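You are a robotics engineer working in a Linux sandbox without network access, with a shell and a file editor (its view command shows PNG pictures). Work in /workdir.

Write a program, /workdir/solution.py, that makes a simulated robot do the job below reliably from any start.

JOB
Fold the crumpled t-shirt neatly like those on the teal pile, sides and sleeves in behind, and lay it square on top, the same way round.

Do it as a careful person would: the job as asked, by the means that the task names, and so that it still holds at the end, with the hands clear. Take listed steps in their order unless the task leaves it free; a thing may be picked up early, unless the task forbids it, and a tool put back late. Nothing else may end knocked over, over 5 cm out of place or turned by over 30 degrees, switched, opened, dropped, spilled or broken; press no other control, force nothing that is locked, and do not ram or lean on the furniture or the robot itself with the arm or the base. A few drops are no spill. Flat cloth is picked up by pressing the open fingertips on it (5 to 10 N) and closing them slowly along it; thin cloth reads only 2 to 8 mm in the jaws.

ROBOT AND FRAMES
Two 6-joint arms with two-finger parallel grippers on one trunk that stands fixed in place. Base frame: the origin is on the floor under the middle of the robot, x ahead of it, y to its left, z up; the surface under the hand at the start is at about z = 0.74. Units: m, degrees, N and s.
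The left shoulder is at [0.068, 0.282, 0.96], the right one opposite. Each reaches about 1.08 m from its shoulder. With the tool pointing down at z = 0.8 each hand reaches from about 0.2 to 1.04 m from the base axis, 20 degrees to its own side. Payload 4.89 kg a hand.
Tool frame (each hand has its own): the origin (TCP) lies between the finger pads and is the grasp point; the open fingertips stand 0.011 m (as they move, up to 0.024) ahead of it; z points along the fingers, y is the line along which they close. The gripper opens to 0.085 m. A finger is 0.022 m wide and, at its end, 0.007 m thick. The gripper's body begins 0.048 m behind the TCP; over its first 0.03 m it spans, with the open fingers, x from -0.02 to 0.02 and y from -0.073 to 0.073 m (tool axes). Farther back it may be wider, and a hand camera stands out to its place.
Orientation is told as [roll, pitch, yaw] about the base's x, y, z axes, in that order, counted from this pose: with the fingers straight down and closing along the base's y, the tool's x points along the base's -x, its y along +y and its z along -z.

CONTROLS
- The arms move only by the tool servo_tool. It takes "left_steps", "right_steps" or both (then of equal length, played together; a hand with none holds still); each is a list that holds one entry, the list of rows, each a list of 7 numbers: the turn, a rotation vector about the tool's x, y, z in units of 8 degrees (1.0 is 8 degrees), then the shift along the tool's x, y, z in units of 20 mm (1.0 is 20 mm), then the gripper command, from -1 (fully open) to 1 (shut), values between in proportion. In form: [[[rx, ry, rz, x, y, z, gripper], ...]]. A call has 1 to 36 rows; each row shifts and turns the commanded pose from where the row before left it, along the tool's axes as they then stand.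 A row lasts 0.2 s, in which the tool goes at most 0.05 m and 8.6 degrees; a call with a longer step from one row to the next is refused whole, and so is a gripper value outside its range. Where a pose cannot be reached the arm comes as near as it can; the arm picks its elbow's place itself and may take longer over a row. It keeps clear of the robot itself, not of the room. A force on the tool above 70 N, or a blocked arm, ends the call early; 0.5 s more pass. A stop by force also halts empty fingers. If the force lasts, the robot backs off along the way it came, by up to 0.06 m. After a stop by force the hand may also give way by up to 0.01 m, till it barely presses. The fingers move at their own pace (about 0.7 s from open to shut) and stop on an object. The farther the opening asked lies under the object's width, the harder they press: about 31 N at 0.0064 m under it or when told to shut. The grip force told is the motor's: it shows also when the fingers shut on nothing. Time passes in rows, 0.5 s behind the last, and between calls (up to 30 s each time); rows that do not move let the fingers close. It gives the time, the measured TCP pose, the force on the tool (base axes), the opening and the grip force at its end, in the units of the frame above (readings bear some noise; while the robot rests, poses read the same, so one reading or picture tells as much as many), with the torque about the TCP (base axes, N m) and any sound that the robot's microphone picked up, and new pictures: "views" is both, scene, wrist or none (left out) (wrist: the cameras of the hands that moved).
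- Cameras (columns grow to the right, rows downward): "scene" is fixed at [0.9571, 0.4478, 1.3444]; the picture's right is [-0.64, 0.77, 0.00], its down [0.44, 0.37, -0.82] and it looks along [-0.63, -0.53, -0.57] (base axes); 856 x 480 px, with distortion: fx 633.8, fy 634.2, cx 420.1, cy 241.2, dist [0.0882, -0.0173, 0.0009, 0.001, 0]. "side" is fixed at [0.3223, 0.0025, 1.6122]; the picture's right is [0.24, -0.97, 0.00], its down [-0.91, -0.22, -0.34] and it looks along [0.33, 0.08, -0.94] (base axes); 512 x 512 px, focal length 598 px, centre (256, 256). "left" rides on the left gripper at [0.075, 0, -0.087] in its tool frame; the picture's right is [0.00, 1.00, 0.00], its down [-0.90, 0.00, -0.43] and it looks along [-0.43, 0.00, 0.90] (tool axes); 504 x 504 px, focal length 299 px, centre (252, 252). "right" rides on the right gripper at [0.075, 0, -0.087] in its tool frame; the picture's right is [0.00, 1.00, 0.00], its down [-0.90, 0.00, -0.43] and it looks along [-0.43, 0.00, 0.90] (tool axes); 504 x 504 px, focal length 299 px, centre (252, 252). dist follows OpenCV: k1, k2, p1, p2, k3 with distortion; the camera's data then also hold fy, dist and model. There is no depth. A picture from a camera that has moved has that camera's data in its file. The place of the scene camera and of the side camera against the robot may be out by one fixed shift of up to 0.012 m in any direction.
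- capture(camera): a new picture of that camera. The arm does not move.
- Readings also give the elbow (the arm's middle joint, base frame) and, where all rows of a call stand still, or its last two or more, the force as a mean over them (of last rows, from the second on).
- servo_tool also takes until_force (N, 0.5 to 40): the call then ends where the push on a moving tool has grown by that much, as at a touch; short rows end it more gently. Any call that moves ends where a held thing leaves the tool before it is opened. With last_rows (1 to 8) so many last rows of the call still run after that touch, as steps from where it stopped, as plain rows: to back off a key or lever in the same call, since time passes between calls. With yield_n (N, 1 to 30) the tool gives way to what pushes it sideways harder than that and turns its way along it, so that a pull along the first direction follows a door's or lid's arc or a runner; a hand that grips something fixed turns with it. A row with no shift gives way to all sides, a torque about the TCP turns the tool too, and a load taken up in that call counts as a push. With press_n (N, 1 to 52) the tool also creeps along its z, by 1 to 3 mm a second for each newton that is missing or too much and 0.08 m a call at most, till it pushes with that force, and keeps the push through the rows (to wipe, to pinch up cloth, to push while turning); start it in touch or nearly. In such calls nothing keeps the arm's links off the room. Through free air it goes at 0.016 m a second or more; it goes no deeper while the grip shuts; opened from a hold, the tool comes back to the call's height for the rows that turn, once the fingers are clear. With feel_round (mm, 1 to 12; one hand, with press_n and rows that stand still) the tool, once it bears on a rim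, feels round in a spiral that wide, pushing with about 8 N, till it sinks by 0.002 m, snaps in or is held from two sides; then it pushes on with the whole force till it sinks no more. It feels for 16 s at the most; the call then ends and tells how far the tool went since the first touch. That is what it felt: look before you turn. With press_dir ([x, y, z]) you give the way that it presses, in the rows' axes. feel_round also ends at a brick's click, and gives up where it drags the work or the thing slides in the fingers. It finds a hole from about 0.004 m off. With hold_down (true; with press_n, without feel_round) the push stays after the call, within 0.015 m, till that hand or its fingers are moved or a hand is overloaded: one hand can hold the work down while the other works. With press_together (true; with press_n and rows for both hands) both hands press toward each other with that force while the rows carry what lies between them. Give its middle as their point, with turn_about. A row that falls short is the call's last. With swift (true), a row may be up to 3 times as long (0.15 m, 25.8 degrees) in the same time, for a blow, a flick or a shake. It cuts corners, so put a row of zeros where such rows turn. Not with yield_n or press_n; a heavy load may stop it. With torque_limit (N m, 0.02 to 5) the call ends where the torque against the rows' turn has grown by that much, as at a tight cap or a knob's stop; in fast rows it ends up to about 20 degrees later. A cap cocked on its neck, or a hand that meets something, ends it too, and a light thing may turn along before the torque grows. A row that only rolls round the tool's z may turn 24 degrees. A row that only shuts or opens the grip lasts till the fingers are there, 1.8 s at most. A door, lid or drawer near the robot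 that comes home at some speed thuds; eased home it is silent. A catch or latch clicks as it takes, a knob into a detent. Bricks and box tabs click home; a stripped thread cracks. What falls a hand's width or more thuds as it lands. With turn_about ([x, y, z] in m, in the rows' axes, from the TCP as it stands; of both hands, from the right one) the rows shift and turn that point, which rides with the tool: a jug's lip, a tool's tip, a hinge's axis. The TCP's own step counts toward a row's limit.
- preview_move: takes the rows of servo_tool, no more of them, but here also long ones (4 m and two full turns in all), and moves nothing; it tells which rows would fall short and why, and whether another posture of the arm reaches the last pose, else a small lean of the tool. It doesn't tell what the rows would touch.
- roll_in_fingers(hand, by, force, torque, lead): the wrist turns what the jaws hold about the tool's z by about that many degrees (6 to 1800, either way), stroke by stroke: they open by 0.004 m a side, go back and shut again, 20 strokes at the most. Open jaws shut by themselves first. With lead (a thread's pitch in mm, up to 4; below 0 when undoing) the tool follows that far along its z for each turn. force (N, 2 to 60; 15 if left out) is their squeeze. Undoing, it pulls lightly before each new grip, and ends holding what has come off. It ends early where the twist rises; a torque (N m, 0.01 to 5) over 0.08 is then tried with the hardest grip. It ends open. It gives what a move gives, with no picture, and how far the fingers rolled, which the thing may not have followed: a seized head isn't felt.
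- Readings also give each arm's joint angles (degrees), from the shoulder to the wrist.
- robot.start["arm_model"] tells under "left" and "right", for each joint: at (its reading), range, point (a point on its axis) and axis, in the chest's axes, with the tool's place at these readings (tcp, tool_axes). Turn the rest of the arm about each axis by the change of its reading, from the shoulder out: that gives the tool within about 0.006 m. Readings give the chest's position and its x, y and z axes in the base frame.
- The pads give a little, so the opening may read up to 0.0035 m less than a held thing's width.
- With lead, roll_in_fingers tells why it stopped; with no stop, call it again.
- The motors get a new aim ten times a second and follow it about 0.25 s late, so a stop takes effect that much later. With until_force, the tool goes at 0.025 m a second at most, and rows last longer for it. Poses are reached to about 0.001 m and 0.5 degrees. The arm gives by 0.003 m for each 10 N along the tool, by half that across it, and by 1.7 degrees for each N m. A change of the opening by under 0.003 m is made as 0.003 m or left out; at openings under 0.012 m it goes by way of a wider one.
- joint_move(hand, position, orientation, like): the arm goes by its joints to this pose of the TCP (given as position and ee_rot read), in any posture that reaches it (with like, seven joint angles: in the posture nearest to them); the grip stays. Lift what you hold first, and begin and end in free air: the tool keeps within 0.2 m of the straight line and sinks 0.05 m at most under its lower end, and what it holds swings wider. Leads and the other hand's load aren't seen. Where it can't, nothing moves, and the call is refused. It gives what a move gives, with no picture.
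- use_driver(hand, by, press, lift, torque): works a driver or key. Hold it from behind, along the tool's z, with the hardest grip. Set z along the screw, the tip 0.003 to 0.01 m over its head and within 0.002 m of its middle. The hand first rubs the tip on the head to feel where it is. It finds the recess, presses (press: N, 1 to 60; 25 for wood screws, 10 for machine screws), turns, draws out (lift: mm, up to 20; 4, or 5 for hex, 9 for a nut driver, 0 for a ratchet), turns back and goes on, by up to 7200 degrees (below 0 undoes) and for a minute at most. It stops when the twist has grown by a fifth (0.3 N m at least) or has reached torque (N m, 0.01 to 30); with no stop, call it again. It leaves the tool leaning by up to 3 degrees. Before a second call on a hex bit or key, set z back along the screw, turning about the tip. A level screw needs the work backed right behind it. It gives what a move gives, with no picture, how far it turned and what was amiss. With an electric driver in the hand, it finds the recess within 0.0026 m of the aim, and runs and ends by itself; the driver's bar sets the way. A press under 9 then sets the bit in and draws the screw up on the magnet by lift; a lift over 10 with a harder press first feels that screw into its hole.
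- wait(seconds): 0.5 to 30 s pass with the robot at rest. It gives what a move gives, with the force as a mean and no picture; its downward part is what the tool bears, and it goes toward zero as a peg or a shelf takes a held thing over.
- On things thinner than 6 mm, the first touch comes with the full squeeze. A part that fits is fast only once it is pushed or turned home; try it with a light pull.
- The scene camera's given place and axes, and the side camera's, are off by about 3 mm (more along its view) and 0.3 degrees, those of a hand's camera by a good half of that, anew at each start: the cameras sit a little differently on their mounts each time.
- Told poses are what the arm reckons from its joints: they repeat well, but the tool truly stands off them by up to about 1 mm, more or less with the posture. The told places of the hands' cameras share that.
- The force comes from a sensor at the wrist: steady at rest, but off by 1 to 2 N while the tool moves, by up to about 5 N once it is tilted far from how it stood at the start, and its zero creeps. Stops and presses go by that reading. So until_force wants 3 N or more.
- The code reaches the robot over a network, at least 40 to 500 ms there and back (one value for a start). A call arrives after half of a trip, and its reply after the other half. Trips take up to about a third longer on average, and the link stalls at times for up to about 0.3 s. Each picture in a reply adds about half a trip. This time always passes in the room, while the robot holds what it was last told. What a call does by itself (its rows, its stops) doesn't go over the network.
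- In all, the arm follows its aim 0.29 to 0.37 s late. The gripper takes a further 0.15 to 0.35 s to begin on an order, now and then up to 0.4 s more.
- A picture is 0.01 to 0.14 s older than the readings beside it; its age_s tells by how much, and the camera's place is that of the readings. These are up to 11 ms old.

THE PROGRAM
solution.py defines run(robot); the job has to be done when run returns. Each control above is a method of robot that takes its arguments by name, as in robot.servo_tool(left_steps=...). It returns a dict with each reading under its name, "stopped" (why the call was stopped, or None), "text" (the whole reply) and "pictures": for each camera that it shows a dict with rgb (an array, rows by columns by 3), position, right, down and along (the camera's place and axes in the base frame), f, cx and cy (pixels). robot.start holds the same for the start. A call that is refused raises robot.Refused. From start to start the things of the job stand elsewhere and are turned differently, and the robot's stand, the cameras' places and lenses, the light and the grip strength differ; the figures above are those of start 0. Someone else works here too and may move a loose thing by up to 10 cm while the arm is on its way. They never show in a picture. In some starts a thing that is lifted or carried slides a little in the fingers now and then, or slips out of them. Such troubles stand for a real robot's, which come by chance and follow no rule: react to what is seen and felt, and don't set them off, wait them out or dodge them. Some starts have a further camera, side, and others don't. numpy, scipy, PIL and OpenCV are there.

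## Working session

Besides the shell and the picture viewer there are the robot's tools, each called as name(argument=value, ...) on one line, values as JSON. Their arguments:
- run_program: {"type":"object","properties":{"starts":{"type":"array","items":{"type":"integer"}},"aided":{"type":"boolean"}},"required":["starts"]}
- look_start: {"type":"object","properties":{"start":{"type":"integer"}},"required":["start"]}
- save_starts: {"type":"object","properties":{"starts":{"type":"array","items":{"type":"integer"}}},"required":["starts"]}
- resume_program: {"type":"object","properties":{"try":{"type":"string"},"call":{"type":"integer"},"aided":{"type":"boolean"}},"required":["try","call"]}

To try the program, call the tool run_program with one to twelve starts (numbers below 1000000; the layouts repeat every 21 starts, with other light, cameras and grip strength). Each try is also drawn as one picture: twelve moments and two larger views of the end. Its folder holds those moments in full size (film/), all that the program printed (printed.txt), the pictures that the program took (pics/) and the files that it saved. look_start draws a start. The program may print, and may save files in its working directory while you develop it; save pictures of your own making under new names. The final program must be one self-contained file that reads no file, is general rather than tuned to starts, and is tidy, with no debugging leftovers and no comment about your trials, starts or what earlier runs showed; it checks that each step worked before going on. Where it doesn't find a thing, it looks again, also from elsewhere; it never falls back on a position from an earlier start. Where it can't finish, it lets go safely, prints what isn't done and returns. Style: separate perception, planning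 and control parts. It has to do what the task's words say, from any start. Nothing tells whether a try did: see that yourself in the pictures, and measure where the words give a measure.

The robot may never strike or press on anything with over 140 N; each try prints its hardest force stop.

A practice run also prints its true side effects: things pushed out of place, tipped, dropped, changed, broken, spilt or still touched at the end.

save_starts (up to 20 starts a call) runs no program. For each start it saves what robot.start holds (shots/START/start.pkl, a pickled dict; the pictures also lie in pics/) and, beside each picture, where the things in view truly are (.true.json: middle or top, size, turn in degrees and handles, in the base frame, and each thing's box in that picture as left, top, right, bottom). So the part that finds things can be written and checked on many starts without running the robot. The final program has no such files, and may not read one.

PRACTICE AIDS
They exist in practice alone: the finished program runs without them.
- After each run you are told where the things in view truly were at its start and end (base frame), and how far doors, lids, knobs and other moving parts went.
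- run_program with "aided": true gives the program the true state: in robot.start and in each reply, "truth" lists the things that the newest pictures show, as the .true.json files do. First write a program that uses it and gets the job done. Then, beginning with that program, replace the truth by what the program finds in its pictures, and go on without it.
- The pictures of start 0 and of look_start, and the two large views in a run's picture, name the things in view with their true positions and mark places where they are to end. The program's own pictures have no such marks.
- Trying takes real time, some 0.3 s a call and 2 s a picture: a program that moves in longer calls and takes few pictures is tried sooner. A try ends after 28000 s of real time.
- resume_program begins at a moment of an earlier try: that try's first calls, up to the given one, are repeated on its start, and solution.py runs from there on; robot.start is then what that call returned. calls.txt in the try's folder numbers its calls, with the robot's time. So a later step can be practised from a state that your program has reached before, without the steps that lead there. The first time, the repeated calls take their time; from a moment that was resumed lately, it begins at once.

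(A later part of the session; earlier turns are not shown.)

```bash
cd /workdir && cat src/a_base.py src/b_see.py
```

```text
"""Unfold a crumpled t-shirt, fold it like those on the pile and lay it on top.

The shirt is shaken out by hanging it from its corners and laid face up. Its sides are tucked in
behind; it is then lifted across its middle and laid on the pile, so that the hem half goes under.
Before every step the hand cameras look at the shirt, and its state decides which step comes next.
Units are metres and degrees; headings are counted from the base's x towards its y.
"""
from contextlib import suppress
from itertools import cycle

import cv2
import numpy as np
from scipy.spatial.transform import Rotation

HANDS = ("left", "right")
SIDE = {"left": 1, "right": -1}
OTHER = {"left": "right", "right": "left"}
FINGERTIP = 0.025           # ahead of the TCP, with the jaws nearly shut

TABLE_Z = 0.74
PILE_Z = 0.781              # top of the pile
STACK_Z = 0.797             # the edges of a further shirt on it
PILE_HALF = (0.119, 0.105)  # half length and half width of a folded shirt
PILE_PRINT = (-0.007, 0.004)    # the middle of the zigzag, from the middle of a folded shirt

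BODY_HALF = 0.174           # half width of the shirt's body
SLEEVE_HALF = 0.255         # half span of its sleeves
HEM_TO_PRINT = 0.355
PRINT_TO_COLLAR = 0.112
LENGTH = HEM_TO_PRINT + PRINT_TO_COLLAR
SIDE_FOLD = 0.094           # the side folds, from the shirt's middle line
SIDE_FOLD_AT_HEM = 0.095
CROSS_FOLD = 0.128          # the cross fold, below the zigzag
SHOULDER = 0.05             # where a side fold is held, above the zigzag

ZIGZAG = [(0, 0.066), (0, 0.036), (-0.018, 0.03), (0.018, 0.0185), (-0.018, 0.007),
          (0.018, -0.004), (-0.018, -0.015), (0.018, -0.026), (0, -0.033), (0, -0.066)]
LETTERING = [(-0.036, 0.067), (-0.036, -0.067), (-0.049, -0.067), (-0.049, 0.067)]


class StepFailed(Exception):
    """A step did not go as planned; the shirt has to be looked at again."""


# ------------------------------------------------------------------------------------------------
# Geometry
# ------------------------------------------------------------------------------------------------

def unit(heading):
    angle = np.radians(heading)
    return np.stack([np.cos(angle), np.sin(angle)], -1)


def heading_of(vector):
    return np.degrees(np.arctan2(vector[..., 1], vector[..., 0]))


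def wrapped(angle, period=360):
    return (angle + period / 2) % period - period / 2


def distance(a, b):
    return np.linalg.norm(np.subtract(a, b), axis=-1)


def box(ahead, left, spacing):
    """A grid of (ahead, left) points that fills a rectangle."""
    steps = [np.linspace(low, high, int(abs(high - low) / spacing) + 2) for low, high in (ahead, left)]
    return np.stack(np.meshgrid(*steps), -1).reshape(-1, 2)


class Frame:
    """A place and a heading on the table. For a shirt, ahead is from the hem to the collar."""

    def __init__(self, origin, heading):
        self.origin = np.asarray(origin, float)
        self.heading = heading
        self.ahead = unit(heading)
        self.left = unit(heading + 90)

    def at(self, ahead, left=0.0):
        return self.origin + ahead * self.ahead + left * self.left

    def moved(self, ahead, left=0.0):
        return Frame(self.at(ahead, left), self.heading)

    def to_table(self, points):
        return self.origin + np.asarray(points) @ np.stack([self.ahead, self.left])

    def to_local(self, points):
        return (points - self.origin) @ np.stack([self.ahead, self.left]).T


def across(right, left):
    """The frame midway between a right and a left point."""
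    return Frame((right + left) / 2, heading_of(left - right) - 90)


def pose(point, z, yaw=0.0, lean=(0.0, 0.0)):
    """A tool pose: x, y, z of the fingertips, yaw, and the fingers' lean (a level vector, in degrees).

    The fingers close across the yaw; the camera is on the side that the yaw points away from.
    """
    point, lean = np.asarray(point, float), np.asarray(lean, float)
    parts = point[..., 0], point[..., 1], z, yaw, lean[..., 0], lean[..., 1]
    return np.stack(np.broadcast_arrays(*parts), -1)


def shifted(start, level=(0.0, 0.0), up=0.0):
    return start + pose(level, up)


DOWNWARD = np.diag([-1.0, 1.0, -1.0])


def tool_axes(poses):
    flat = np.reshape(poses, (-1, 6))
    lean = Rotation.from_rotvec(flat[:, [5, 4, 3]] * [1, -1, 0], degrees=True)
    yaw = Rotation.from_rotvec(flat[:, [5, 4, 3]] * [0, 0, 1], degrees=True)
    return ((lean * yaw).as_matrix() @ DOWNWARD).reshape(*np.shape(poses)[:-1], 3, 3)


def pose_from_axes(tip, axes, near_yaw):
    lean = unit(heading_of(axes[:2, 2])) * np.degrees(np.arccos(np.clip(-axes[2, 2], -1, 1)))
    upright = DOWNWARD @ tool_axes(pose((0, 0), 0, 0, lean)).T @ axes
    yaw = heading_of(-upright[:2, 0])
    return pose(tip[:2], tip[2], near_yaw + wrapped(yaw - near_yaw), lean)


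def pose_from_reading(position, roll_pitch_yaw, near_yaw):
    axes = Rotation.from_euler("xyz", roll_pitch_yaw, degrees=True).as_matrix() @ DOWNWARD
    return pose_from_axes(position + FINGERTIP * axes[:, 2], axes, near_yaw)


def carried(grip, start, goal, z, lean=0.0):
    """A pose taken along from one frame to another, at a new height and leant ahead."""
    turn = goal.heading - start.heading
    axes = tool_axes(pose((0, 0), 0, turn, lean * goal.ahead)) @ DOWNWARD @ tool_axes(grip)
    return pose_from_axes((*goal.to_table(start.to_local(grip[:2])), z), axes, grip[3] + turn)

# ------------------------------------------------------------------------------------------------
# Perception
# ------------------------------------------------------------------------------------------------

CELL = 0.002
GRID_XS = np.arange(0.1, 1.4, CELL)
GRID_YS = np.arange(-0.8, 1.1, CELL)
GRID = np.stack(np.meshgrid(GRID_XS, GRID_YS, indexing="ij"), -1).astype(np.float32)
FINGERTIP_ROW = 283         # a hand camera sees its own fingers below this row
PRINT_SCORE = 0.75          # least correlation that counts as the whole print
NEAT = 0.025                # how far a neat shirt's size and edges may be from the pile's
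STICKING_OUT = 0.015        # how far anything may stick out of a neat shirt
BULGE = 0.013               # a side that stands out farther than this is patted in
OPEN_AREA = 0.095           # the least that the shirt covers when its body lies open
TABLE_COLOUR = (1.06, 1.0, 0.9)     # red, green and blue, in a camera with no colour cast


def disc(radius):
    size = 2 * round(radius / CELL) + 1
    return cv2.getStructuringElement(cv2.MORPH_ELLIPSE, (size, size))


def morphed(mask, operation, radius):
    return cv2.morphologyEx(mask.astype(np.uint8), operation, disc(radius)) > 0


def blobs(mask):
    """The connected parts of a mask, as an image of labels and the area of each label."""
    _, labels, stats, _ = cv2.connectedComponentsWithStats(mask.astype(np.uint8), connectivity=4)
    areas = stats[:, cv2.CC_STAT_AREA] * CELL ** 2
    areas[0] = 0
    return labels, areas


def sample(mask, points):
    index = np.rint((points - GRID[0, 0]) / CELL).astype(int)
    index = np.clip(index, 0, np.subtract(mask.shape, 1))
    return mask[index[..., 0], index[..., 1]]


def white_balance(picture):
    """The gains that take out a camera's colour cast, from a picture with the table in its middle."""
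    pixels = picture["rgb"][190:280, 130:370].reshape(-1, 3) + 1.0
    table = pixels[pixels[:, 0] > 0.5 * np.percentile(pixels[:, 0], 90)]
    return TABLE_COLOUR / np.median(table / table[:, 1:2], axis=0)


class TopView:
    """A hand camera's picture as a map of one level plane, with the cloth and its print marked."""

    def __init__(self, picture, height, jaws_open=True):
        self.eye = np.asarray(picture["position"])
        self.height = height
        rays = np.dstack([GRID, np.full(GRID.shape[:2], height)]) - self.eye
        depth = np.maximum(rays @ picture["along"], 1e-3)
        column = picture["cx"] + picture["f"] * (rays @ picture["right"]) / depth
        row = picture["cy"] + picture["f"] * (rays @ picture["down"]) / depth
        rows, columns = picture["rgb"].shape[:2]
        between_fingers = jaws_open & (abs(column - columns / 2) < 80) & (row < 430)
        self.seen = ((column > 1) & (column < columns - 2) & (row > 1)
                     & ((row < FINGERTIP_ROW) | between_fingers))

        smooth = cv2.GaussianBlur(picture["rgb"].astype(np.float32), (0, 0), 0.8)
        mapped = cv2.remap(smooth, column.astype(np.float32), row.astype(np.float32), cv2.INTER_LINEAR)
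        red, green, blue = np.moveaxis(mapped + 1, -1, 0)
        redness = 2 * red / (green + blue)
        self.blueness = blue / green
        self.lit = self.seen & (green > 25)
        teal = (redness + 1.3 * np.maximum(0, self.blueness - 0.97) < 0.75) & (self.blueness > 0.5)
        teal = morphed(self.seen & teal & (green > 8), cv2.MORPH_OPEN, CELL)
        labels, areas = blobs(self.seen & ~teal)
        self.cloth = self.seen & (areas[labels] < 0.007)
        inner = morphed(self.cloth, cv2.MORPH_ERODE, 0.006)
        self.ink = (np.clip((redness - 0.58) / 0.35, 0, 1) * inner).astype(np.float32)

    def pile_shadow(self, pile):
        """The cells that the pile covers or hides."""
        corners = pile.to_table(box(*[(-half - 0.012, half + 0.012) for half in PILE_HALF], 1.0))
        scales = [(self.eye[2] - self.height) / (self.eye[2] - z) for z in (TABLE_Z, PILE_Z)]
        points = np.vstack([self.eye[:2] + scale * (corners - self.eye[:2]) for scale in scales])
        hull = cv2.convexHull(np.rint((points - GRID[0, 0]) / CELL)[:, ::-1].astype(np.int32))
        return cv2.fillConvexPoly(np.zeros(GRID.shape[:2], np.uint8), hull, 1) > 0


def print_template(heading, half=42):
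    """A picture of the print at a heading, and the part of that picture above the lettering."""
    frame = Frame((0, 0), heading)
    image = np.zeros((2 * half + 1, 2 * half + 1), np.uint8)
    zigzag, lettering = (np.rint(16 * (frame.to_table(shape)[:, ::-1] / CELL + half)).astype(np.int32)
                         for shape in (ZIGZAG, LETTERING))
    cv2.polylines(image, [zigzag], False, 255, 2, cv2.LINE_AA, 4)
    cv2.fillConvexPoly(image, lettering, 200, cv2.LINE_AA, 4)
    aheads = np.moveaxis(np.indices(image.shape) - half, 0, -1) @ frame.ahead * CELL
    return cv2.GaussianBlur(image.astype(np.float32), (0, 0), 1.2), (aheads > -0.024).astype(np.float32)


def find_print(view, region, lettered=True):
    """The frame of the print (at the middle of the zigzag) within a region of a view, or None.

    The zigzag alone looks much the same upside down, so it is sought only upright.
    """
    ink = view.ink * region
    cells = np.argwhere(ink > 0.5)
    if len(cells) * CELL ** 2 < 0.0004:
        return None
    low, high = cells.min(0), cells.max(0) + 1
    border = 60
    patch = np.pad(ink[low[0]:high[0], low[1]:high[1]], border)
    patch = cv2.GaussianBlur(patch, (0, 0), 1.2) + np.indices(patch.shape).sum(0) % 2 * np.float32(0.05)

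    def match(heading):
        template, upper_part = print_template(heading)
        scores = cv2.matchTemplate(patch.astype(np.float32), template, cv2.TM_CCOEFF_NORMED,
                                   mask=None if lettered else upper_part)
        _, score, _, (column, row) = cv2.minMaxLoc(scores)
        cell = low - border + (row, column) + len(template) // 2
        return score, heading, *(GRID[0, 0] + cell * CELL)

    widest = 180.0 if lettered else 30.0
    coarse = max(map(match, np.arange(-widest, widest, 5)))[1]
    score, heading, x, y = max(map(match, coarse + np.arange(-4, 4.1, 0.5)))
    return Frame((x, y), heading) if score > PRINT_SCORE else None


def find_pile(picture, near=None, jaws_open=True):
    """The frame of the pile's top, or None. It is a print with a folded shirt's outline round it."""
    view = TopView(picture, PILE_Z - 0.002, jaws_open)
    region = view.seen if near is None else distance(GRID, near.origin) < 0.2
    length, width = PILE_HALF
    inside = box((0.03 - length, length - 0.035), (0.025 - width, width - 0.025), 0.01)
    beyond = box((-length - 0.045, -length - 0.03), (-width, width), 0.01)
    for _ in range(2):
        mark = find_print(view, region)
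        if mark is None:
            break
        pile = mark.moved(-PILE_PRINT[0], -PILE_PRINT[1])
        filled = sample(view.cloth | ~view.seen, pile.to_table(inside)).mean()
        if filled > 0.97 and sample(view.cloth, pile.to_table(beyond)).mean() < 0.6:
            return pile
        region = region & (distance(GRID, mark.origin) > 0.09)
    return None


def find_stack(picture, pile):
    """The points, in the pile's frame, that the pile with the shirt on it covers, and the shirt's print."""
    view = TopView(picture, STACK_Z)
    labels, _ = blobs(morphed(view.cloth, cv2.MORPH_OPEN, CELL))
    mask = view.cloth & (labels == sample(labels, pile.origin))
    return pile.to_local(GRID[mask]), find_print(view, mask)


def find_bulges(picture, pile):
    """For each side at which a layer of the laid shirt juts out, how far ahead on the pile it does."""
    local, mark = find_stack(picture, pile)
    if mark is None:
        return {}
    middle = pile.to_local(mark.origin)[1] - PILE_PRINT[1]
    bulges = {}
    for side, way in SIDE.items():
        beyond = way * local[:, 1] - PILE_HALF[1] - max(0.0, way * middle)
        if BULGE < beyond.max() < 3 * BULGE:
            bulges[side] = local[beyond > beyond.max() - 0.006, 0].mean()
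    return bulges


def stack_fault(picture, pile):
    """What is wrong with a shirt that has been laid on the pile, or None."""
    local, mark = find_stack(picture, pile)
    if mark is None or abs(wrapped(mark.heading - pile.heading)) > 9:
        return "its print does not lie straight on top"
    low, high = local.min(0), local.max(0)
    if abs(high - low - np.multiply(2, PILE_HALF)).max() > NEAT:
        return "its size is not the pile's"
    if max(abs(high - PILE_HALF).max(), abs(low + PILE_HALF).max()) > NEAT:
        return "its edges are not over the pile's"
    if (abs(pile.to_local(mark.origin) - (low + high) / 2 - PILE_PRINT) > (0.028, 0.018)).any():
        return "its collar is not in the middle"
    for axis, way in ((0, -1), (1, -1), (1, 1)):
        alongs = np.arange(low[1 - axis], high[1 - axis], 0.01)
        edge = np.array([np.max(way * local[abs(local[:, 1 - axis] - along) < 0.005, axis], initial=0.0)
                         for along in alongs])
        straight = np.polyfit(alongs[3:-3], edge[3:-3], 1)
        if np.max(edge - np.polyval(straight, alongs)) > STICKING_OUT:
            return "something sticks out"
        if abs(straight[0]) > 0.2:
            return "it is not square"
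    return None


def find_table(picture, inside):
    """The near, far and left bounds of the table, from a point on it. Floor and walls are yellower."""
    view = TopView(picture, TABLE_Z)
    bare = view.seen & ~morphed(view.cloth, cv2.MORPH_DILATE, 0.012)

    def bound(axis, way, half_band):
        inward = way * round(0.016 / CELL)
        compared = bare & np.roll(bare, inward, axis)
        edge = compared & (view.blueness < 0.91 * np.roll(view.blueness, inward, axis))
        band = abs(GRID[..., 1 - axis] - inside[1 - axis]) < half_band
        seen, pairs, steps = ((mask & band).sum(1 - axis) for mask in (view.seen, compared, edge))
        coordinates = (GRID_XS, GRID_YS)[axis]
        outward = way * (coordinates - inside[axis]) > 0
        ends = coordinates[outward & ((seen == 0) | (steps > 0.5 * pairs + 5))]
        return way * np.min(way * ends, initial=np.max(way * coordinates))

    return bound(0, -1, 0.25), bound(0, 1, 0.25), bound(1, 1, 0.1)


class Shirt:
    """The loose shirt as one picture shows it."""

    def __init__(self, picture, pile, table_edge=0.0):
        self.view = TopView(picture, TABLE_Z + 0.005)
        loose = morphed(self.view.cloth & ~self.view.pile_shadow(pile), cv2.MORPH_OPEN, 0.004)
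        labels, areas = blobs(loose)
        self.area = areas.max()
        self.found = self.area > 0.002
        if not self.found:
            return
        self.mask = labels == areas.argmax()
        self.points = GRID[self.mask].astype(float)
        self.middle = self.points.mean(0)
        self.whole = not (morphed(self.mask, cv2.MORPH_DILATE, 0.006) & ~self.view.seen).any()
        self.mark = find_print(self.view, self.mask) or find_print(self.view, self.mask, lettered=False)
        self.outline = Outline(self, table_edge) if self.mark else None

    def has_moved(self, close_up, point):
        """Whether a close-up shows the cloth round a point otherwise, at any height that it may have."""
        flat = self.outline and self.outline.spread_out
        change = self.view.lit & (distance(GRID, point) < 0.05)
        for rise in [0.0] if flat else [0.0, 0.025, 0.05]:
            view = TopView(close_up, self.view.height + rise, jaws_open=False)
            change &= view.lit & (view.cloth != self.view.cloth)
        return morphed(change, cv2.MORPH_OPEN, 0.007).sum() * CELL ** 2 > 0.0004

    def cover(self, frame, ahead, left):
        """The share of a rectangle that the shirt covers."""
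        return sample(self.mask, frame.to_table(box(ahead, left, 0.004))).mean()

    def tip(self, scores):
        """The corner with the highest score, heading into the cloth."""
        corner = self.points[np.argmax(scores)]
        inward = self.points[distance(self.points, corner) < 0.045].mean(0) - corner
        return Frame(corner, heading_of(inward))

    def near_corners(self, heading):
        """The right and the left corner of the end that lies away from a heading."""
        return [self.points[np.argmax(self.points @ unit(heading + side * 140))] for side in (-1, 1)]

    def hem(self, heading):
        """The frame of the hem, if the shirt lies open with a straight end away from a heading, or None."""
        right, left = self.near_corners(heading)
        right, left = self.near_corners(across(right, left).heading)
        frame, half = across(right, left), distance(right, left) / 2
        if self.area < OPEN_AREA or abs(half - BODY_HALF) > 0.0175:
            return None
        filled = self.cover(frame, (0.012, 0.05), (0.025 - half, half - 0.025))
        beyond = self.cover(frame, (-0.04, -0.018), (-half, half))
        beside = max(self.cover(frame, (0, 0.05), (side * (half + 0.025), side * (half + 0.04)))
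                     for side in (-1, 1))
        return frame if filled > 0.9 and beyond < 0.1 and beside < 0.2 else None


class Outline:
    """The outline of a shirt that lies face up, measured from its print. Its hem may hang off the table."""

    def __init__(self, shirt, table_edge):
        self.mark = shirt.mark.moved(0, -PILE_PRINT[1])
        self.local = self.mark.to_local(shirt.points[shirt.points[:, 0] > table_edge - 0.005])
        self.collar = self.local[abs(self.local[:, 1]) < 0.08, 0].max()
        left, right = (min(0.07, self.width_at(self.hem_at(0.0) + 0.1, side) - 0.015) for side in HANDS)
        ends = [self.hem_at(line) for line in (-right, 0.0, left)]
        self.length = -np.median(ends)
        self.overhangs = self.mark.at(-self.length)[0] < table_edge + 0.005
        self.aheads = np.arange(min(max(ends) + (0.04 if self.overhangs else 0.015), 0.0), SHOULDER, 0.01)
        self.widths = {side: np.array([self.width_at(ahead, side) for ahead in self.aheads])
                       for side in HANDS}
        narrowest = min(widths.min() for widths in self.widths.values())
        self.spread_out = (abs(self.collar - PRINT_TO_COLLAR) < 0.02 and self.length > 0.15
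                           and (self.overhangs or np.ptp(ends) < 0.035) and narrowest > 0.045)
        self.full_length = self.overhangs or abs(self.length - HEM_TO_PRINT) < 0.025

    def hem_at(self, left):
        """How far ahead of the print the cloth begins, on a line at this distance to the left."""
        return np.min(self.local[abs(self.local[:, 1] - left) < 0.012, 0], initial=0.0)

    def width_at(self, ahead, side):
        """How far the cloth reaches out to a side, on a line this far ahead of the print."""
        return np.max(SIDE[side] * self.local[abs(self.local[:, 0] - ahead) < 0.005, 1], initial=0.0)

    def edge(self, side):
        """The straight line that fits a side's edge: its distance from the middle line, by how far ahead."""
        return np.poly1d(np.polyfit(self.aheads, self.widths[side], 1))

    def hem_width(self, side):
        """How far from the middle line a side's edge lies at the hem."""
        return self.widths[side][:4].mean()

    def is_open(self, side):
        """Whether a side reaches out far enough to be tucked in."""
        return self.widths[side].min() > SIDE_FOLD + 0.015

    def reaches_fold(self, side):
        """Whether a side, open or badly tucked, can be held along its fold line."""
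        return self.widths[side].min() > SIDE_FOLD - 0.004

    def is_tucked(self, side):
        """Whether a side ends in a straight fold at the right place, with nothing sticking out."""
        edge = self.edge(side)
        outermost = np.max(SIDE[side] * self.local[:, 1] - edge(self.local[:, 0]))
        return (abs(edge(0) - SIDE_FOLD) < 0.02 and abs(edge(-self.length) - SIDE_FOLD_AT_HEM) < 0.045
                and outermost < 0.014)

    def is_strip(self):
        """Whether both sides are tucked in and run side by side down to the hem."""
        width = sum(map(self.hem_width, HANDS))
        return all(map(self.is_tucked, HANDS)) and abs(width - 2 * SIDE_FOLD_AT_HEM) < 0.027

    def cross_fold(self):
        """The frame on the middle line of a tucked shirt where it is to be folded across."""
        middle = (self.edge("left") - self.edge("right")) / 2
        heading = self.mark.heading + np.degrees(np.arctan(middle.deriv()(0)))
        return Frame(self.mark.at(-CROSS_FOLD, middle(-CROSS_FOLD)), heading)
```

```bash
cd /workdir && cat src/d_ctl.py src/e_job.py
```

```text
# ------------------------------------------------------------------------------------------------
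# Control
# ------------------------------------------------------------------------------------------------

JAWS_OPEN = 0.085
PINCH_GAP = 0.04
PINCH_PRESS = 6             # N
STRETCH_FORCE = 3           # N
MAX_ROWS = 36
ROW_TURN = 7.5              # degrees in a row
FAST, STEADY, SLOW = 0.048, 0.036, 0.022    # metres in a row
PARKED = {hand: pose((0.48, SIDE[hand] * 0.36), 1.1) for hand in HANDS}


class Arms:
    """Moves the two hands together along paths of poses, and pinches and releases cloth."""

    def __init__(self, robot, room):
        self.robot, self.room = robot, room
        self.reply = robot.start
        self.yaw = {hand: self.reply[f"{hand}_ee_rot"][2] for hand in HANDS}
        self.gap = {hand: 0.0 if self.reply[f"{hand}_finger_gap"] < 0.012 else JAWS_OPEN for hand in HANDS}

    def at(self, hand):
        return pose_from_reading(self.reply[f"{hand}_position"], self.reply[f"{hand}_ee_rot"], self.yaw[hand])

    def spacing(self):
        return distance(*(self.at(hand)[:3] for hand in HANDS))

    def steps(self, poses, gaps):
        """The servo's arguments for these poses and jaw gaps, one of each for every row and hand."""
        steps = {}
        for hand, path in poses.items():
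            path = np.vstack([self.at(hand), path])
            axes = tool_axes(path)
            back = axes[:-1].transpose(0, 2, 1)
            turns = Rotation.from_matrix(back @ axes[1:]).as_rotvec(degrees=True)
            shifts = np.einsum("nij,nj->ni", back, np.diff(path[:, :3] - FINGERTIP * axes[..., 2], axis=0))
            grips = 1 - 2 * np.broadcast_to(gaps[hand], len(turns)) / JAWS_OPEN
            steps[f"{hand}_steps"] = [np.column_stack([turns / 8, shifts / 0.02, grips]).tolist()]
        return steps

    def servo(self, poses, gaps, **options):
        try:
            self.reply = self.robot.servo_tool(**self.steps(poses, gaps), **options)
        except self.robot.Refused as refusal:
            raise StepFailed(f"a move was refused: {refusal}") from refusal
        for hand, path in poses.items():
            self.yaw[hand], self.gap[hand] = path[-1][3], np.ravel(gaps[hand])[-1]

    def rows(self, paths, speed, exact):
        """Poses for each row through the waypoints, which the hands pass at the same moments."""
        waypoints = np.stack([np.vstack([self.at(hand), path]) for hand, path in paths.items()], 1)
        counts = (distance(waypoints[1:, :, :3], waypoints[:-1, :, :3]).max(1) / 0.04).astype(int) + 1
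        legs = [np.linspace(start, goal, count + 1)[1:]
                for start, goal, count in zip(waypoints, waypoints[1:], counts)]
        knots = dict(zip(paths, np.swapaxes(np.concatenate([waypoints[:1], *legs]), 0, 1)))
        if not exact:
            wanted = {hand: np.vstack([path[0], self.room.within_roll(hand, self.room.over_pile(path[1:]))])
                      for hand, path in knots.items()}
            for hand in sorted(wanted, reverse=True) * len(wanted):
                other = knots.get(OTHER[hand], self.at(OTHER[hand]))
                knots[hand] = self.room.along(hand, wanted[hand], other)

        knots = np.stack(list(knots.values()), 1)
        turn = distance(knots[1:, :, 3:], knots[:-1, :, 3:])
        travel = distance(knots[1:, :, :3], knots[:-1, :, :3]) + FINGERTIP * np.radians(turn)
        effort = np.cumsum([0, *np.maximum(travel / speed, turn / ROW_TURN).max(1) + 1e-6])
        stops = effort[np.cumsum([0, *counts])]
        moments = np.concatenate([np.linspace(start, goal, int(goal - start) + 2)[1:]
                                  for start, goal in zip(stops, stops[1:])])
        rows = np.apply_along_axis(lambda values: np.interp(moments, effort, values), 0, knots)
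        return dict(zip(paths, np.swapaxes(rows, 0, 1)))

    def reaches(self, paths):
        """Whether the robot's own preview finds a short move within reach."""
        rows = {hand: path[-MAX_ROWS:] for hand, path in self.rows(paths, FAST, exact=False).items()}
        try:
            return "fall short" not in self.robot.preview_move(**self.steps(rows, self.gap))["text"]
        except self.robot.Refused:
            return False

    def move(self, paths, speed=FAST, gap=None, look=False, exact=False):
        """Go through waypoints. A repeated waypoint is a pause of one row.

        Unless the move is exact, the tools lean and turn as their reach demands and rise over the pile.
        """
        rows = self.rows(paths, speed, exact)
        gaps = {hand: self.gap[hand] if gap is None else gap for hand in rows}
        if look:
            rows = {hand: np.vstack([path, path[-1]]) for hand, path in rows.items()}
        total = len(next(iter(rows.values())))
        for first in range(0, total, MAX_ROWS):
            part = {hand: path[first:first + MAX_ROWS] for hand, path in rows.items()}
            self.servo(part, gaps, **({"views": "wrist"} if look and first + MAX_ROWS >= total else {}))
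            self.check_holds()
            if self.reply["stopped"]:
                raise StepFailed(self.reply["stopped"])
            for hand, path in part.items():
                if distance(self.at(hand)[:3], path[-1, :3]) > 0.02:
                    raise StepFailed(f"the {hand} hand fell short")

    def holds(self, hand, thickness=0.001):
        return self.gap[hand] == 0 and self.reply[f"{hand}_finger_gap"] > thickness

    def check_holds(self):
        empty = [hand for hand in HANDS if self.gap[hand] == 0 and not self.holds(hand)]
        self.gap.update(dict.fromkeys(empty, PINCH_GAP))
        if empty:
            raise StepFailed(f"the {empty[0]} hand holds no cloth")

    def press(self, gaps, hands, force):
        """Press the fingertips down on the cloth while the jaws go through these gaps."""
        here = {hand: self.at(hand) for hand in hands}
        down = -np.mean([tool_axes(here[hand])[2] for hand in hands], axis=0)
        self.servo({hand: [here[hand]] * len(gaps) for hand in hands}, dict.fromkeys(hands, gaps),
                   press_n=force, press_dir=(down / np.linalg.norm(down)).tolist())

    def pinch(self, grips, gap):
        """From above the poses, set the open fingertips on the cloth and close them along it."""
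        descents = {hand: [shifted(grip, up=0.012), grip] for hand, grip in grips.items()}
        self.move(descents, gap=gap, exact=True)
        self.press(gap * np.array([1, 1, 0.75, 0.5, 0.25, 0]), list(grips), PINCH_PRESS)
        self.check_holds()

    def unpinch(self, hands, gap):
        """Open the jaws along the table, which smooths the pinched ridge out again, and rise."""
        self.press(gap * np.array([0, 0, 0.3, 0.6, 0.8, 1]), hands, PINCH_PRESS / 2)
        self.move({hand: shifted(self.at(hand), up=0.08) for hand in hands})

    def release(self, hands, gap=0.035, sweep=(0.0, 0.0), lift=0.006):
        """Open the jaws, stroke the ridge over by a sweep that lifts a little, and rise."""
        paths = {}
        for hand in hands:
            here = self.at(hand)
            paths[hand] = [here] * 4 + [shifted(here, sweep, lift), shifted(here, sweep, 0.07)]
        self.move(paths, gap=gap)

    def stretch(self, limit):
        """Draw one hand away from the other till the cloth between them is taut; gives their spacing."""
        travel = np.arange(0.005, max(limit - self.spacing(), 0.006), 0.005)[:MAX_ROWS]
        leftward = travel[:, None] * unit(heading_of(self.at("left") - self.at("right")))
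        paths = {hand: shifted(self.at(hand), SIDE[hand] * leftward) for hand in HANDS}
        hand = max(("right", "left"),
                   key=lambda hand: min(0.02, self.room.slack(hand, paths[hand], self.at(OTHER[hand])).min()))
        self.servo({hand: paths[hand]}, {hand: 0.0}, until_force=STRETCH_FORCE)
        self.check_holds()
        return self.spacing()

    def let_go(self):
        """Lower what is still held, open both hands, lift them clear and park them."""
        here = {hand: self.at(hand) for hand in HANDS}
        low = {hand: pose(at[:2], min(at[2], PILE_Z + 0.03), at[3]) if self.holds(hand) else at
               for hand, at in here.items()}
        with suppress(StepFailed):
            self.move(low)
        here = {hand: self.at(hand) for hand in HANDS}
        with suppress(StepFailed):
            self.move({hand: [at] * 5 + [shifted(at, up=max(0.0, 0.9 - at[2]))] for hand, at in here.items()},
                      gap=PINCH_GAP)
        for hand in ("left", "right", "left"):
            with suppress(StepFailed):
                self.move({hand: PARKED[hand]}, gap=PINCH_GAP)


# ------------------------------------------------------------------------------------------------
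# The job
# ------------------------------------------------------------------------------------------------

LOOK_Z = 1.28
SURVEY = [((0.66, 0.36), (0.66, -0.26)), ((0.85, 0.3), (0.85, -0.1)), ((0.45, 0.2), (0.45, -0.35))]
HEAP_AREA = 0.02            # the least that the shirt covers when all of it is on the table
CORNER_TO_CORNER = 0.47     # the least length of the shirt when it is drawn out by a corner
DIAGONAL = 0.54             # hands farther apart hold a sleeve and the opposite hem corner
MAX_STEPS = 40
MAX_HANGS = 8
LAST_FRESH_START = 1200     # s; later on, the shirt is not shaken out anew
MAX_ALARMS = 3              # if the shirt seems to move more often, the close-ups are not trusted
DEEP_PINCH_GAP = 0.08
WITH_TUCKED_SIDE = 0.005    # the least that the jaws read with both the body and a tucked side in them
PAT_GAP = 0.025
PAT_TO = PILE_HALF[1] + 0.012   # where the middle of the patting fingers stops, from the pile's middle line
FOLDING_HEADINGS = (30, 45, 20)     # tried in turn


class Folding:
    def __init__(self, robot):
        self.room = Room()
        self.arms = Arms(robot, self.room)
        self.focus = None       # where the shirt is expected
        self.turn = {}          # for each hand, its yaw less the heading of what it holds
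        self.corner = 90        # the heading of the corner by which the shirt is next shaken out
        self.headings = cycle(FOLDING_HEADINGS)
        self.steps = []         # those done since the shirt was last shaken out
        self.gains = {}         # each hand camera's white balance
        self.alarms = 0         # how often the shirt seemed to have moved

    # Looking

    def picture(self, hand):
        """A hand camera's newest picture, without its colour cast."""
        picture = self.arms.reply["pictures"][hand]
        return {**picture, "rgb": picture["rgb"] * self.gains.setdefault(hand, white_balance(picture))}

    def survey(self):
        """Find the pile, the shirt and the table's bounds."""
        for targets in SURVEY:
            self.arms.move({hand: self.room.viewpoint(hand, target, LOOK_Z)
                            for hand, target in zip(HANDS, targets)}, gap=JAWS_OPEN, look=True)
            pictures = [self.picture(hand) for hand in ("right", "left")]
            self.room.pile = self.room.pile or find_pile(pictures[0]) or find_pile(pictures[1])
            if self.room.pile is None:
                continue
            shirt = max((Shirt(picture, self.room.pile) for picture in pictures), key=lambda seen: seen.area)
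            if shirt.found:
                self.focus = shirt.middle
                self.room.near, self.room.far, self.room.left = find_table(pictures[1], shirt.middle)
                return
        raise StepFailed("the shirt or the pile was not found")

    def look(self):
        """Look at the whole shirt with the left hand, and at the pile with the right."""
        if self.focus is None:
            self.survey()
        for height in (LOOK_Z, LOOK_Z + 0.06):
            left = self.room.viewpoint("left", self.focus, height)
            x, y = self.room.pile.origin
            right = self.room.viewpoint("right", (x, min(y, left[1] - 0.28)), 1.15, left)
            self.arms.move({"left": left, "right": right}, gap=JAWS_OPEN, look=True)
            self.room.pile = find_pile(self.picture("right"), self.room.pile) or self.room.pile
            shirt = Shirt(self.picture("left"), self.room.pile, self.room.near)
            if shirt.found:
                self.focus = (shirt.points.min(0) + shirt.points.max(0)) / 2
                if shirt.whole:
                    break
        return shirt

    def glance(self):
        """Look at the shirt with the right hand while the left holds it."""
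        view = self.room.viewpoint("right", self.focus, LOOK_Z, self.arms.at("left"))
        self.arms.move({"right": view}, gap=JAWS_OPEN, look=True)
        shirt = Shirt(self.picture("right"), self.room.pile)
        if not shirt.found:
            raise StepFailed("the shirt is not in sight")
        return shirt

    # Handling

    def busy_left(self):
        """The left hand's pose while it holds the shirt, else None."""
        return self.arms.at("left") if self.arms.holds("left") else None

    def grasp(self, shirt, targets, gap=PINCH_GAP):
        """Pinch the shirt at a point for each hand, closing across the target frame's heading."""
        grips = self.room.pinching_pair(targets) if len(targets) == 2 else {
            hand: self.room.pinching(hand, target.origin, target.heading, self.busy_left())[0]
            for hand, target in targets.items()}
        above = {hand: shifted(grips[hand], up=0.1) if hand in grips else PARKED[hand]
                 for hand in HANDS if not self.arms.holds(hand)}
        self.arms.move(above, gap=gap, look=True)
        moved = any(shirt.has_moved(self.picture(hand), grip[:2]) for hand, grip in grips.items())
        if moved and self.alarms < MAX_ALARMS:
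            self.alarms += 1
            raise StepFailed("the shirt has moved")
        self.arms.pinch(grips, gap)
        self.turn.update({hand: grips[hand][3] - targets[hand].heading for hand in grips})
        return grips

    def grasp_corner(self, shirt, hand, scores):
        """Pinch the corner with the highest score; the heading of what is held is out of the cloth."""
        tip = shirt.tip(scores - (self.room.from_pile(shirt.points) < 0.02))
        point = tip.at(0.019)
        yaw = self.room.corner_yaw(hand, point, tip.heading, self.busy_left())
        self.grasp(shirt, {hand: Frame(point, yaw)})
        self.turn[hand] = wrapped(self.turn[hand] + yaw - tip.heading - 180)

    def holding(self, hand, point, z, heading, lean=(0.0, 0.0)):
        """The pose that has what a hand holds at a point and at this heading."""
        return pose(point, z, heading + self.turn[hand], lean)

    def follow(self, waypoints, speed=FAST, **options):
        self.arms.move({hand: [waypoint[hand] for waypoint in waypoints] for hand in HANDS}, speed, **options)

    def trail(self):
        """Hang the shirt from the left hand and draw it out on the table."""
        lane = plan_trail(self.room)
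< truncated lines 287-288 >
...heading + self.turn["left"])
        here = self.arms.at("left")
        path = [shifted(here, up=max(0.0, 1.0 - here[2]))]
        path += [pose(lane.at(ahead), z, yaw) for ahead, z in stations]
        self.follow([{"left": station, "right": PARKED["right"]} for station in path])
        self.focus = lane.at(0.14)
        return lane

    def hang_between_corners(self):
        """Stretch the shirt between the two held corners and lay it down, moving away from the robot."""
        hem = plan_spread(self.room)

        def pair(ahead, z, span):
            middle = min(0.0, 0.25 - span / 2)
            return {hand: pose(hem.at(ahead, middle + SIDE[hand] * span / 2), z,
                               wrapped(hem.heading + SIDE[hand] * 90 + self.turn[hand])) for hand in HANDS}

        loose = min(self.arms.spacing() - 0.01, 0.43)
        raised = {hand: shifted(self.arms.at(hand), up=0.15) for hand in HANDS}
        self.follow([raised] + [pair(0.0, 1.22, loose)] * 3)
        span = self.arms.stretch(0.6) - 0.012
        run = self.room.run_ahead(hem, 0.24, 0.77, 0.34)
        stations = [(-0.03, 1.14)] * 4 + [(-0.02, 1.09), (run - 0.04, 1.125 - run), (run, 0.77)]
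        self.follow([pair(ahead, z, span) for ahead, z in stations], STEADY)
        self.focus = hem.at(0.16)
        return hem, span

    def shake_out(self, shirt):
        """Go from corner to corner till the shirt hangs by its sleeves and lies with its hem to the robot.

        The left hand takes what should be a sleeve. Drawn out by it, the shirt has its other sleeve at
        the right of its far end. If that fails, the right hand takes ever farther corners, till the hands
        hold a diagonal. Laid down by that, the shirt has the free sleeve nearest to the robot, on the side
        of the hand that holds the hem corner.
        """
        offsets = shirt.points - shirt.middle
        self.grasp_corner(shirt, "left", offsets @ unit(self.corner) + np.linalg.norm(offsets, axis=1))
        self.corner = 90
        lane = self.trail()
        shirt = self.glance()
        if distance(shirt.points, self.arms.at("left")[:2]).max() < CORNER_TO_CORNER:
            self.corner = lane.heading + 180
            self.arms.release(["left"])
            return
        scores, widest = shirt.points @ unit(lane.heading - 130), 0.0
        for _ in range(MAX_HANGS):
            self.grasp_corner(shirt, "right", scores)
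            hem, span = self.hang_between_corners()
            self.arms.release(["right"])
            shirt = self.glance()
            if shirt.hem(hem.heading):
                self.arms.release(["left"])
                return
            offsets = hem.to_local(shirt.points) - hem.to_local(self.arms.at("left")[:2])
            nearest = offsets[:, 0].argmin()
            if widest + 0.005 < span <= DIAGONAL:
                scores, widest = np.linalg.norm(offsets, axis=1), span
            elif offsets[nearest, 1] < -span / 2:
                scores, widest = -offsets[:, 0], 0.0
            else:
                self.corner = heading_of(shirt.points[nearest] - shirt.middle)
                self.arms.release(["left"])
                return
        self.lay_aside()

    def spread(self, shirt):
        """Hang the shirt from its hem corners and lay it out flat, moving towards the robot.

        Where the hands can't go as far as the collar should lie, the spare length is laid in a pleat.
        """
        hem = shirt.hem(0)
        corners = dict(zip(("right", "left"), shirt.near_corners(hem.heading)))
        self.grasp(shirt, {hand: Frame(corner, hem.heading).moved(HEM_INSET, -SIDE[hand] * 0.02)
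                           for hand, corner in corners.items()})
        goal = plan_spread(self.room)

        def pair(ahead, z, span):
            return {hand: self.holding(hand, goal.at(ahead, SIDE[hand] * span / 2), z, goal.heading)
                    for hand in HANDS}

        loose = self.arms.spacing() - PINCH_GAP
        self.follow([pair(0.05, 0.86, loose), pair(0.24, HANG_Z + 0.05, loose)])
        span = self.arms.stretch(loose + 0.08) - 0.01
        run = self.room.run_ahead(goal, span / 2, HANG_Z + 0.02, LENGTH + 0.02)
        stations = [(run, HANG_Z + 0.04)] * 5 + [(run - 0.005, HANG_Z)]
        pleat = (LENGTH + 0.02 - run) / 2
        if pleat > 0.01:
            turning = HANG_Z - (run - 0.065)
            stations += [(0.06, turning), (0.06 + pleat, turning - pleat)]
        stations += [(0.05, TABLE_Z + 0.035), (HEM_INSET, TABLE_Z + 0.016)]
        down = {hand: self.room.pinching(hand, goal.at(HEM_INSET, SIDE[hand] * span / 2), goal.heading)[0]
                for hand in HANDS}
        self.follow([pair(ahead, z, span) for ahead, z in stations] + [down], STEADY)
        self.arms.unpinch(HANDS, 1.1 * PINCH_GAP)
        self.focus = goal.at(run / 2)
        self.corner = goal.heading - 55

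    def grasp_side(self, shirt, side, at_hem):
        """Pinch a side's fold line at the shoulder and at the hem; gives that line's frame at the hem."""
        outline = shirt.outline
        top = outline.mark.moved(SHOULDER, SIDE[side] * SIDE_HOLD[side])
        foot = outline.mark.moved(outline.hem_at(at_hem) + HEM_HOLD, at_hem)
        self.grasp(shirt, {"left": top, "right": foot})
        return Frame(foot.origin, heading_of(top.origin - foot.origin)).moved(-HEM_HOLD)

    def side_line(self, frame, span, lefts, z):
        """The right hand near the hem and the left one at the shoulder, each so far left in a frame."""
        shoulder, hem = np.broadcast_to(lefts, 2)
        ahead = HEM_HOLD + np.sqrt(span ** 2 - (shoulder - hem) ** 2)
        return {"left": self.holding("left", frame.at(ahead, shoulder), TABLE_Z + z, frame.heading),
                "right": self.holding("right", frame.at(HEM_HOLD, hem), TABLE_Z + z, frame.heading)}

    def tuck_right(self, shirt):
        """Hang the shirt from its right fold line and lay it down over the trailing side and sleeve."""
        hem_middle = (shirt.outline.hem_width("left") - shirt.outline.hem_width("right")) / 2
        line = self.grasp_side(shirt, "right", hem_middle - SIDE_FOLD_AT_HEM)
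        goal = plan_folding(self.room, next(self.headings))
        raised = {hand: shifted(self.arms.at(hand), 0.02 * line.left, 0.05) for hand in HANDS}
        span = max(self.arms.spacing(), SHOULDER_HOLD - HEM_HOLD) + 0.007
        midway = Frame((line.origin + goal.origin) / 2, (line.heading + goal.heading) / 2)
        stations = [(0.1, 0.38)] + [(LAYING_START, 0.37)] * 4
        stations += [(LAYING_START, 0.335), (0.195, 0.255), (-0.045, 0.03), (0.016 - SIDE_FOLD, 0.014)]
        self.follow([raised, self.side_line(midway, span - 0.015, 0.02, 0.2)]
                    + [self.side_line(goal, span, *station) for station in stations], STEADY)
        self.arms.release(HANDS, 0.02, -0.025 * goal.left)
        self.focus = goal.at(LENGTH / 2, 0.06)
        self.corner = goal.heading + 55

    def tuck_left(self, shirt):
        """Lift the left fold line over the body and lower it outwards over the trailing side and sleeve."""
        line = self.grasp_side(shirt, "left", 2 * SIDE_FOLD_AT_HEM - shirt.outline.hem_width("right"))
        span = self.arms.spacing() + 0.003
        stations = [(-0.02, 0.04)] + [(-0.165, 0.168)] * 3 + [(-0.15, 0.135), (-0.03, 0.03), (0.0, 0.014)]
        self.follow([self.side_line(line, span, *station) for station in stations], STEADY)
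        self.arms.release(HANDS, 0.02, 0.025 * line.left)
        self.focus = line.at(LENGTH / 2, -SIDE_FOLD)

    def draw_nearer(self, shirt):
        """Draw the shirt lengthwise by its hem, till both hands reach its middle with ease."""
        fold = shirt.outline.cross_fold()
        hem = fold.moved(CROSS_FOLD - shirt.outline.length + HEM_HOLD)
        grip = self.grasp(shirt, {"right": hem})["right"]
        way = -(plan_drawing(self.room, fold) + 0.015) * fold.ahead
        self.arms.move({"right": [shifted(grip, 0.1 * way, 0.006), shifted(grip, way, 0.004)]}, SLOW)
        self.arms.release(["right"])
        self.focus = self.focus + way / 2

    def grasp_cross_fold(self, shirt, fold):
        """Pinch so deep that the tucked sides come along, which keeps them from falling open.

        A hand that has missed its tucked side pinches once more, nearer to the edge.
        """
        grips = self.grasp(shirt, cross_fold_holds(fold), DEEP_PINCH_GAP)
        for hand in HANDS:
            if not self.arms.holds(hand, WITH_TUCKED_SIDE):
                self.arms.unpinch([hand], DEEP_PINCH_GAP)
                grips[hand] = shifted(grips[hand], SIDE[hand] * 0.018 * fold.left)
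                self.arms.pinch({hand: grips[hand]}, DEEP_PINCH_GAP)
        return grips

    def stack(self, shirt):
        """Lift the shirt across its middle and lay it on the pile, so that the hem half goes under."""
        fold = shirt.outline.cross_fold()
        grips = self.grasp_cross_fold(shirt, fold)
        taut = {hand: shifted(grip, SIDE[hand] * 0.003 * fold.left) for hand, grip in grips.items()}

        def over(frame, ahead, z):
            return {hand: carried(taut[hand], fold, frame.moved(ahead), PILE_Z + z) for hand in HANDS}

        peel = [over(fold, *station) for station in ((0.005, -0.01), (0.15, 0.15), (0.15, 0.25))]
        self.follow(peel + [over(self.room.pile, 0.13, 0.255)] * 3, STEADY, look=True)
        for hand in HANDS:
            seen = find_pile(self.picture(hand), self.room.pile, jaws_open=False)
            if seen and distance(seen.origin, self.room.pile.origin) > 0.015:
                self.room.pile = seen
        layings = plan_laying(self.room, taut, fold)
        self.arms.move(next(filter(self.arms.reaches, layings), layings[0]), SLOW)
        with suppress(StepFailed):
            self.arms.release(HANDS, 0.022, -STROKE * self.room.pile.ahead, 0.013)
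        self.inspect()

    def look_at_pile(self):
        view = self.room.viewpoint("right", self.room.pile.origin, 1.15, PARKED["left"])
        self.arms.move({"left": PARKED["left"], "right": view}, gap=JAWS_OPEN, look=True)
        return self.picture("right")

    def aside(self, hand):
        """A pose that leaves the pile to the other hand."""
        needed = SIDE[hand] * self.room.pile.origin[1] - 0.15
        return shifted(PARKED[hand], (0, SIDE[hand] * max(0.0, needed)))

    def pat(self, side, ahead):
        """Push a side of the laid shirt in with the fingers' edges, till it is flush with the pile."""
        pile, other = self.room.pile, self.aside(OTHER[side])
        flush = pile.at(ahead, SIDE[side] * PAT_TO)
        inner = self.room.pinching(side, flush, pile.heading - SIDE[side] * 90, other, PILE_Z - 0.012)[0]
        outer = shifted(inner, SIDE[side] * 0.045 * pile.left)
        above = shifted(outer, up=0.1)
        self.arms.move({side: above, OTHER[side]: other}, gap=PAT_GAP)
        self.arms.move({side: [outer, outer, inner, inner, inner, outer, above]}, SLOW / 2, exact=True)

    def inspect(self):
        """Look at the pile from above, pat in what juts out at its sides, and judge the shirt on it."""
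        picture = self.look_at_pile()
        bulges = find_bulges(picture, self.room.pile)
        for side, ahead in bulges.items():
            with suppress(StepFailed):
                self.pat(side, ahead)
        fault = stack_fault(self.look_at_pile() if bulges else picture, self.room.pile)
        if fault:
            raise StepFailed(f"the shirt is on the pile, but {fault}")

    def take_off(self, _shirt):
        """Take a badly laid shirt off the pile and draw it out on the table."""
        pile, aside = self.room.pile, self.aside("right")
        grip = self.room.pinching("left", pile.at(0.06, 0.06), pile.heading, aside, STACK_Z - 0.004)[0]
        self.arms.move({"left": shifted(grip, up=0.1), "right": aside}, gap=PINCH_GAP)
        self.arms.pinch({"left": grip}, 1.5 * PINCH_GAP)
        self.turn["left"] = 0
        self.lay_aside()

    def lay_aside(self):
        """Draw the shirt out by the left hand and let it go, so that a corner lies at its far end."""
        self.corner = self.trail().heading + 180
        self.arms.release(["left"])

    def put_down(self):
        """Bring what is still in the air back to the free part of the table, and let go."""
        lifted = [hand for hand in HANDS if self.arms.holds(hand) and self.arms.at(hand)[2] > PILE_Z]
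        with suppress(StepFailed):
            if "left" in lifted:
                self.arms.release(["right"])
                self.lay_aside()
            elif lifted:
                lane = plan_trail(self.room)
                self.focus = lane.at(0.1)
                path = [pose(lane.at(0.06), z, self.arms.yaw["right"]) for z in (1.25, 1.25, 0.8)]
                self.follow([{"left": pose(lane.at(0.5), 1.05), "right": station} for station in path])
        self.arms.let_go()

    # Deciding

    def next_step(self, shirt):
        """The step that the shirt's state calls for."""
        if self.stack in self.steps and shirt.area < HEAP_AREA:
            return self.take_off
        if not shirt.found:
            self.focus = None
            raise StepFailed("the shirt is not in sight")
        outline = shirt.outline
        steps = []
        if outline and outline.spread_out and -30 < outline.mark.heading < 100:
            self.corner = outline.mark.heading + 55
            if outline.full_length and outline.is_strip():
                too_far = plan_drawing(self.room, outline.cross_fold()) > 0.015
                steps.append(self.draw_nearer if too_far else self.stack)
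            elif outline.full_length and outline.is_tucked("right") and outline.reaches_fold("left"):
                steps.append(self.tuck_left)
            elif outline.is_open("right"):
                steps.append(self.tuck_right)
        face_down = not outline and self.spread in self.steps
        if shirt.hem(0) and not face_down:
            steps.append(self.spread)
        return next((step for step in steps if self.steps.count(step) < 3), self.shake_out)

    def work(self):
        """Do step after step till the shirt lies folded on the pile; gives whether it does."""
        for _ in range(MAX_STEPS):
            try:
                shirt = self.look()
                step = self.next_step(shirt)
                if step in (self.take_off, self.shake_out) and self.arms.reply["t"] > LAST_FRESH_START:
                    break
                self.steps = [] if step == self.shake_out else self.steps + [step]
                step(shirt)
                if step == self.stack:
                    return True
            except StepFailed as failure:
                print(f"A step did not work: {failure}.")
                self.put_down()
        return False


def run(robot):
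    if Folding(robot).work():
        print("The t-shirt lies folded on the pile.")
    else:
        print("Not done: the t-shirt does not lie folded on the pile.")
```

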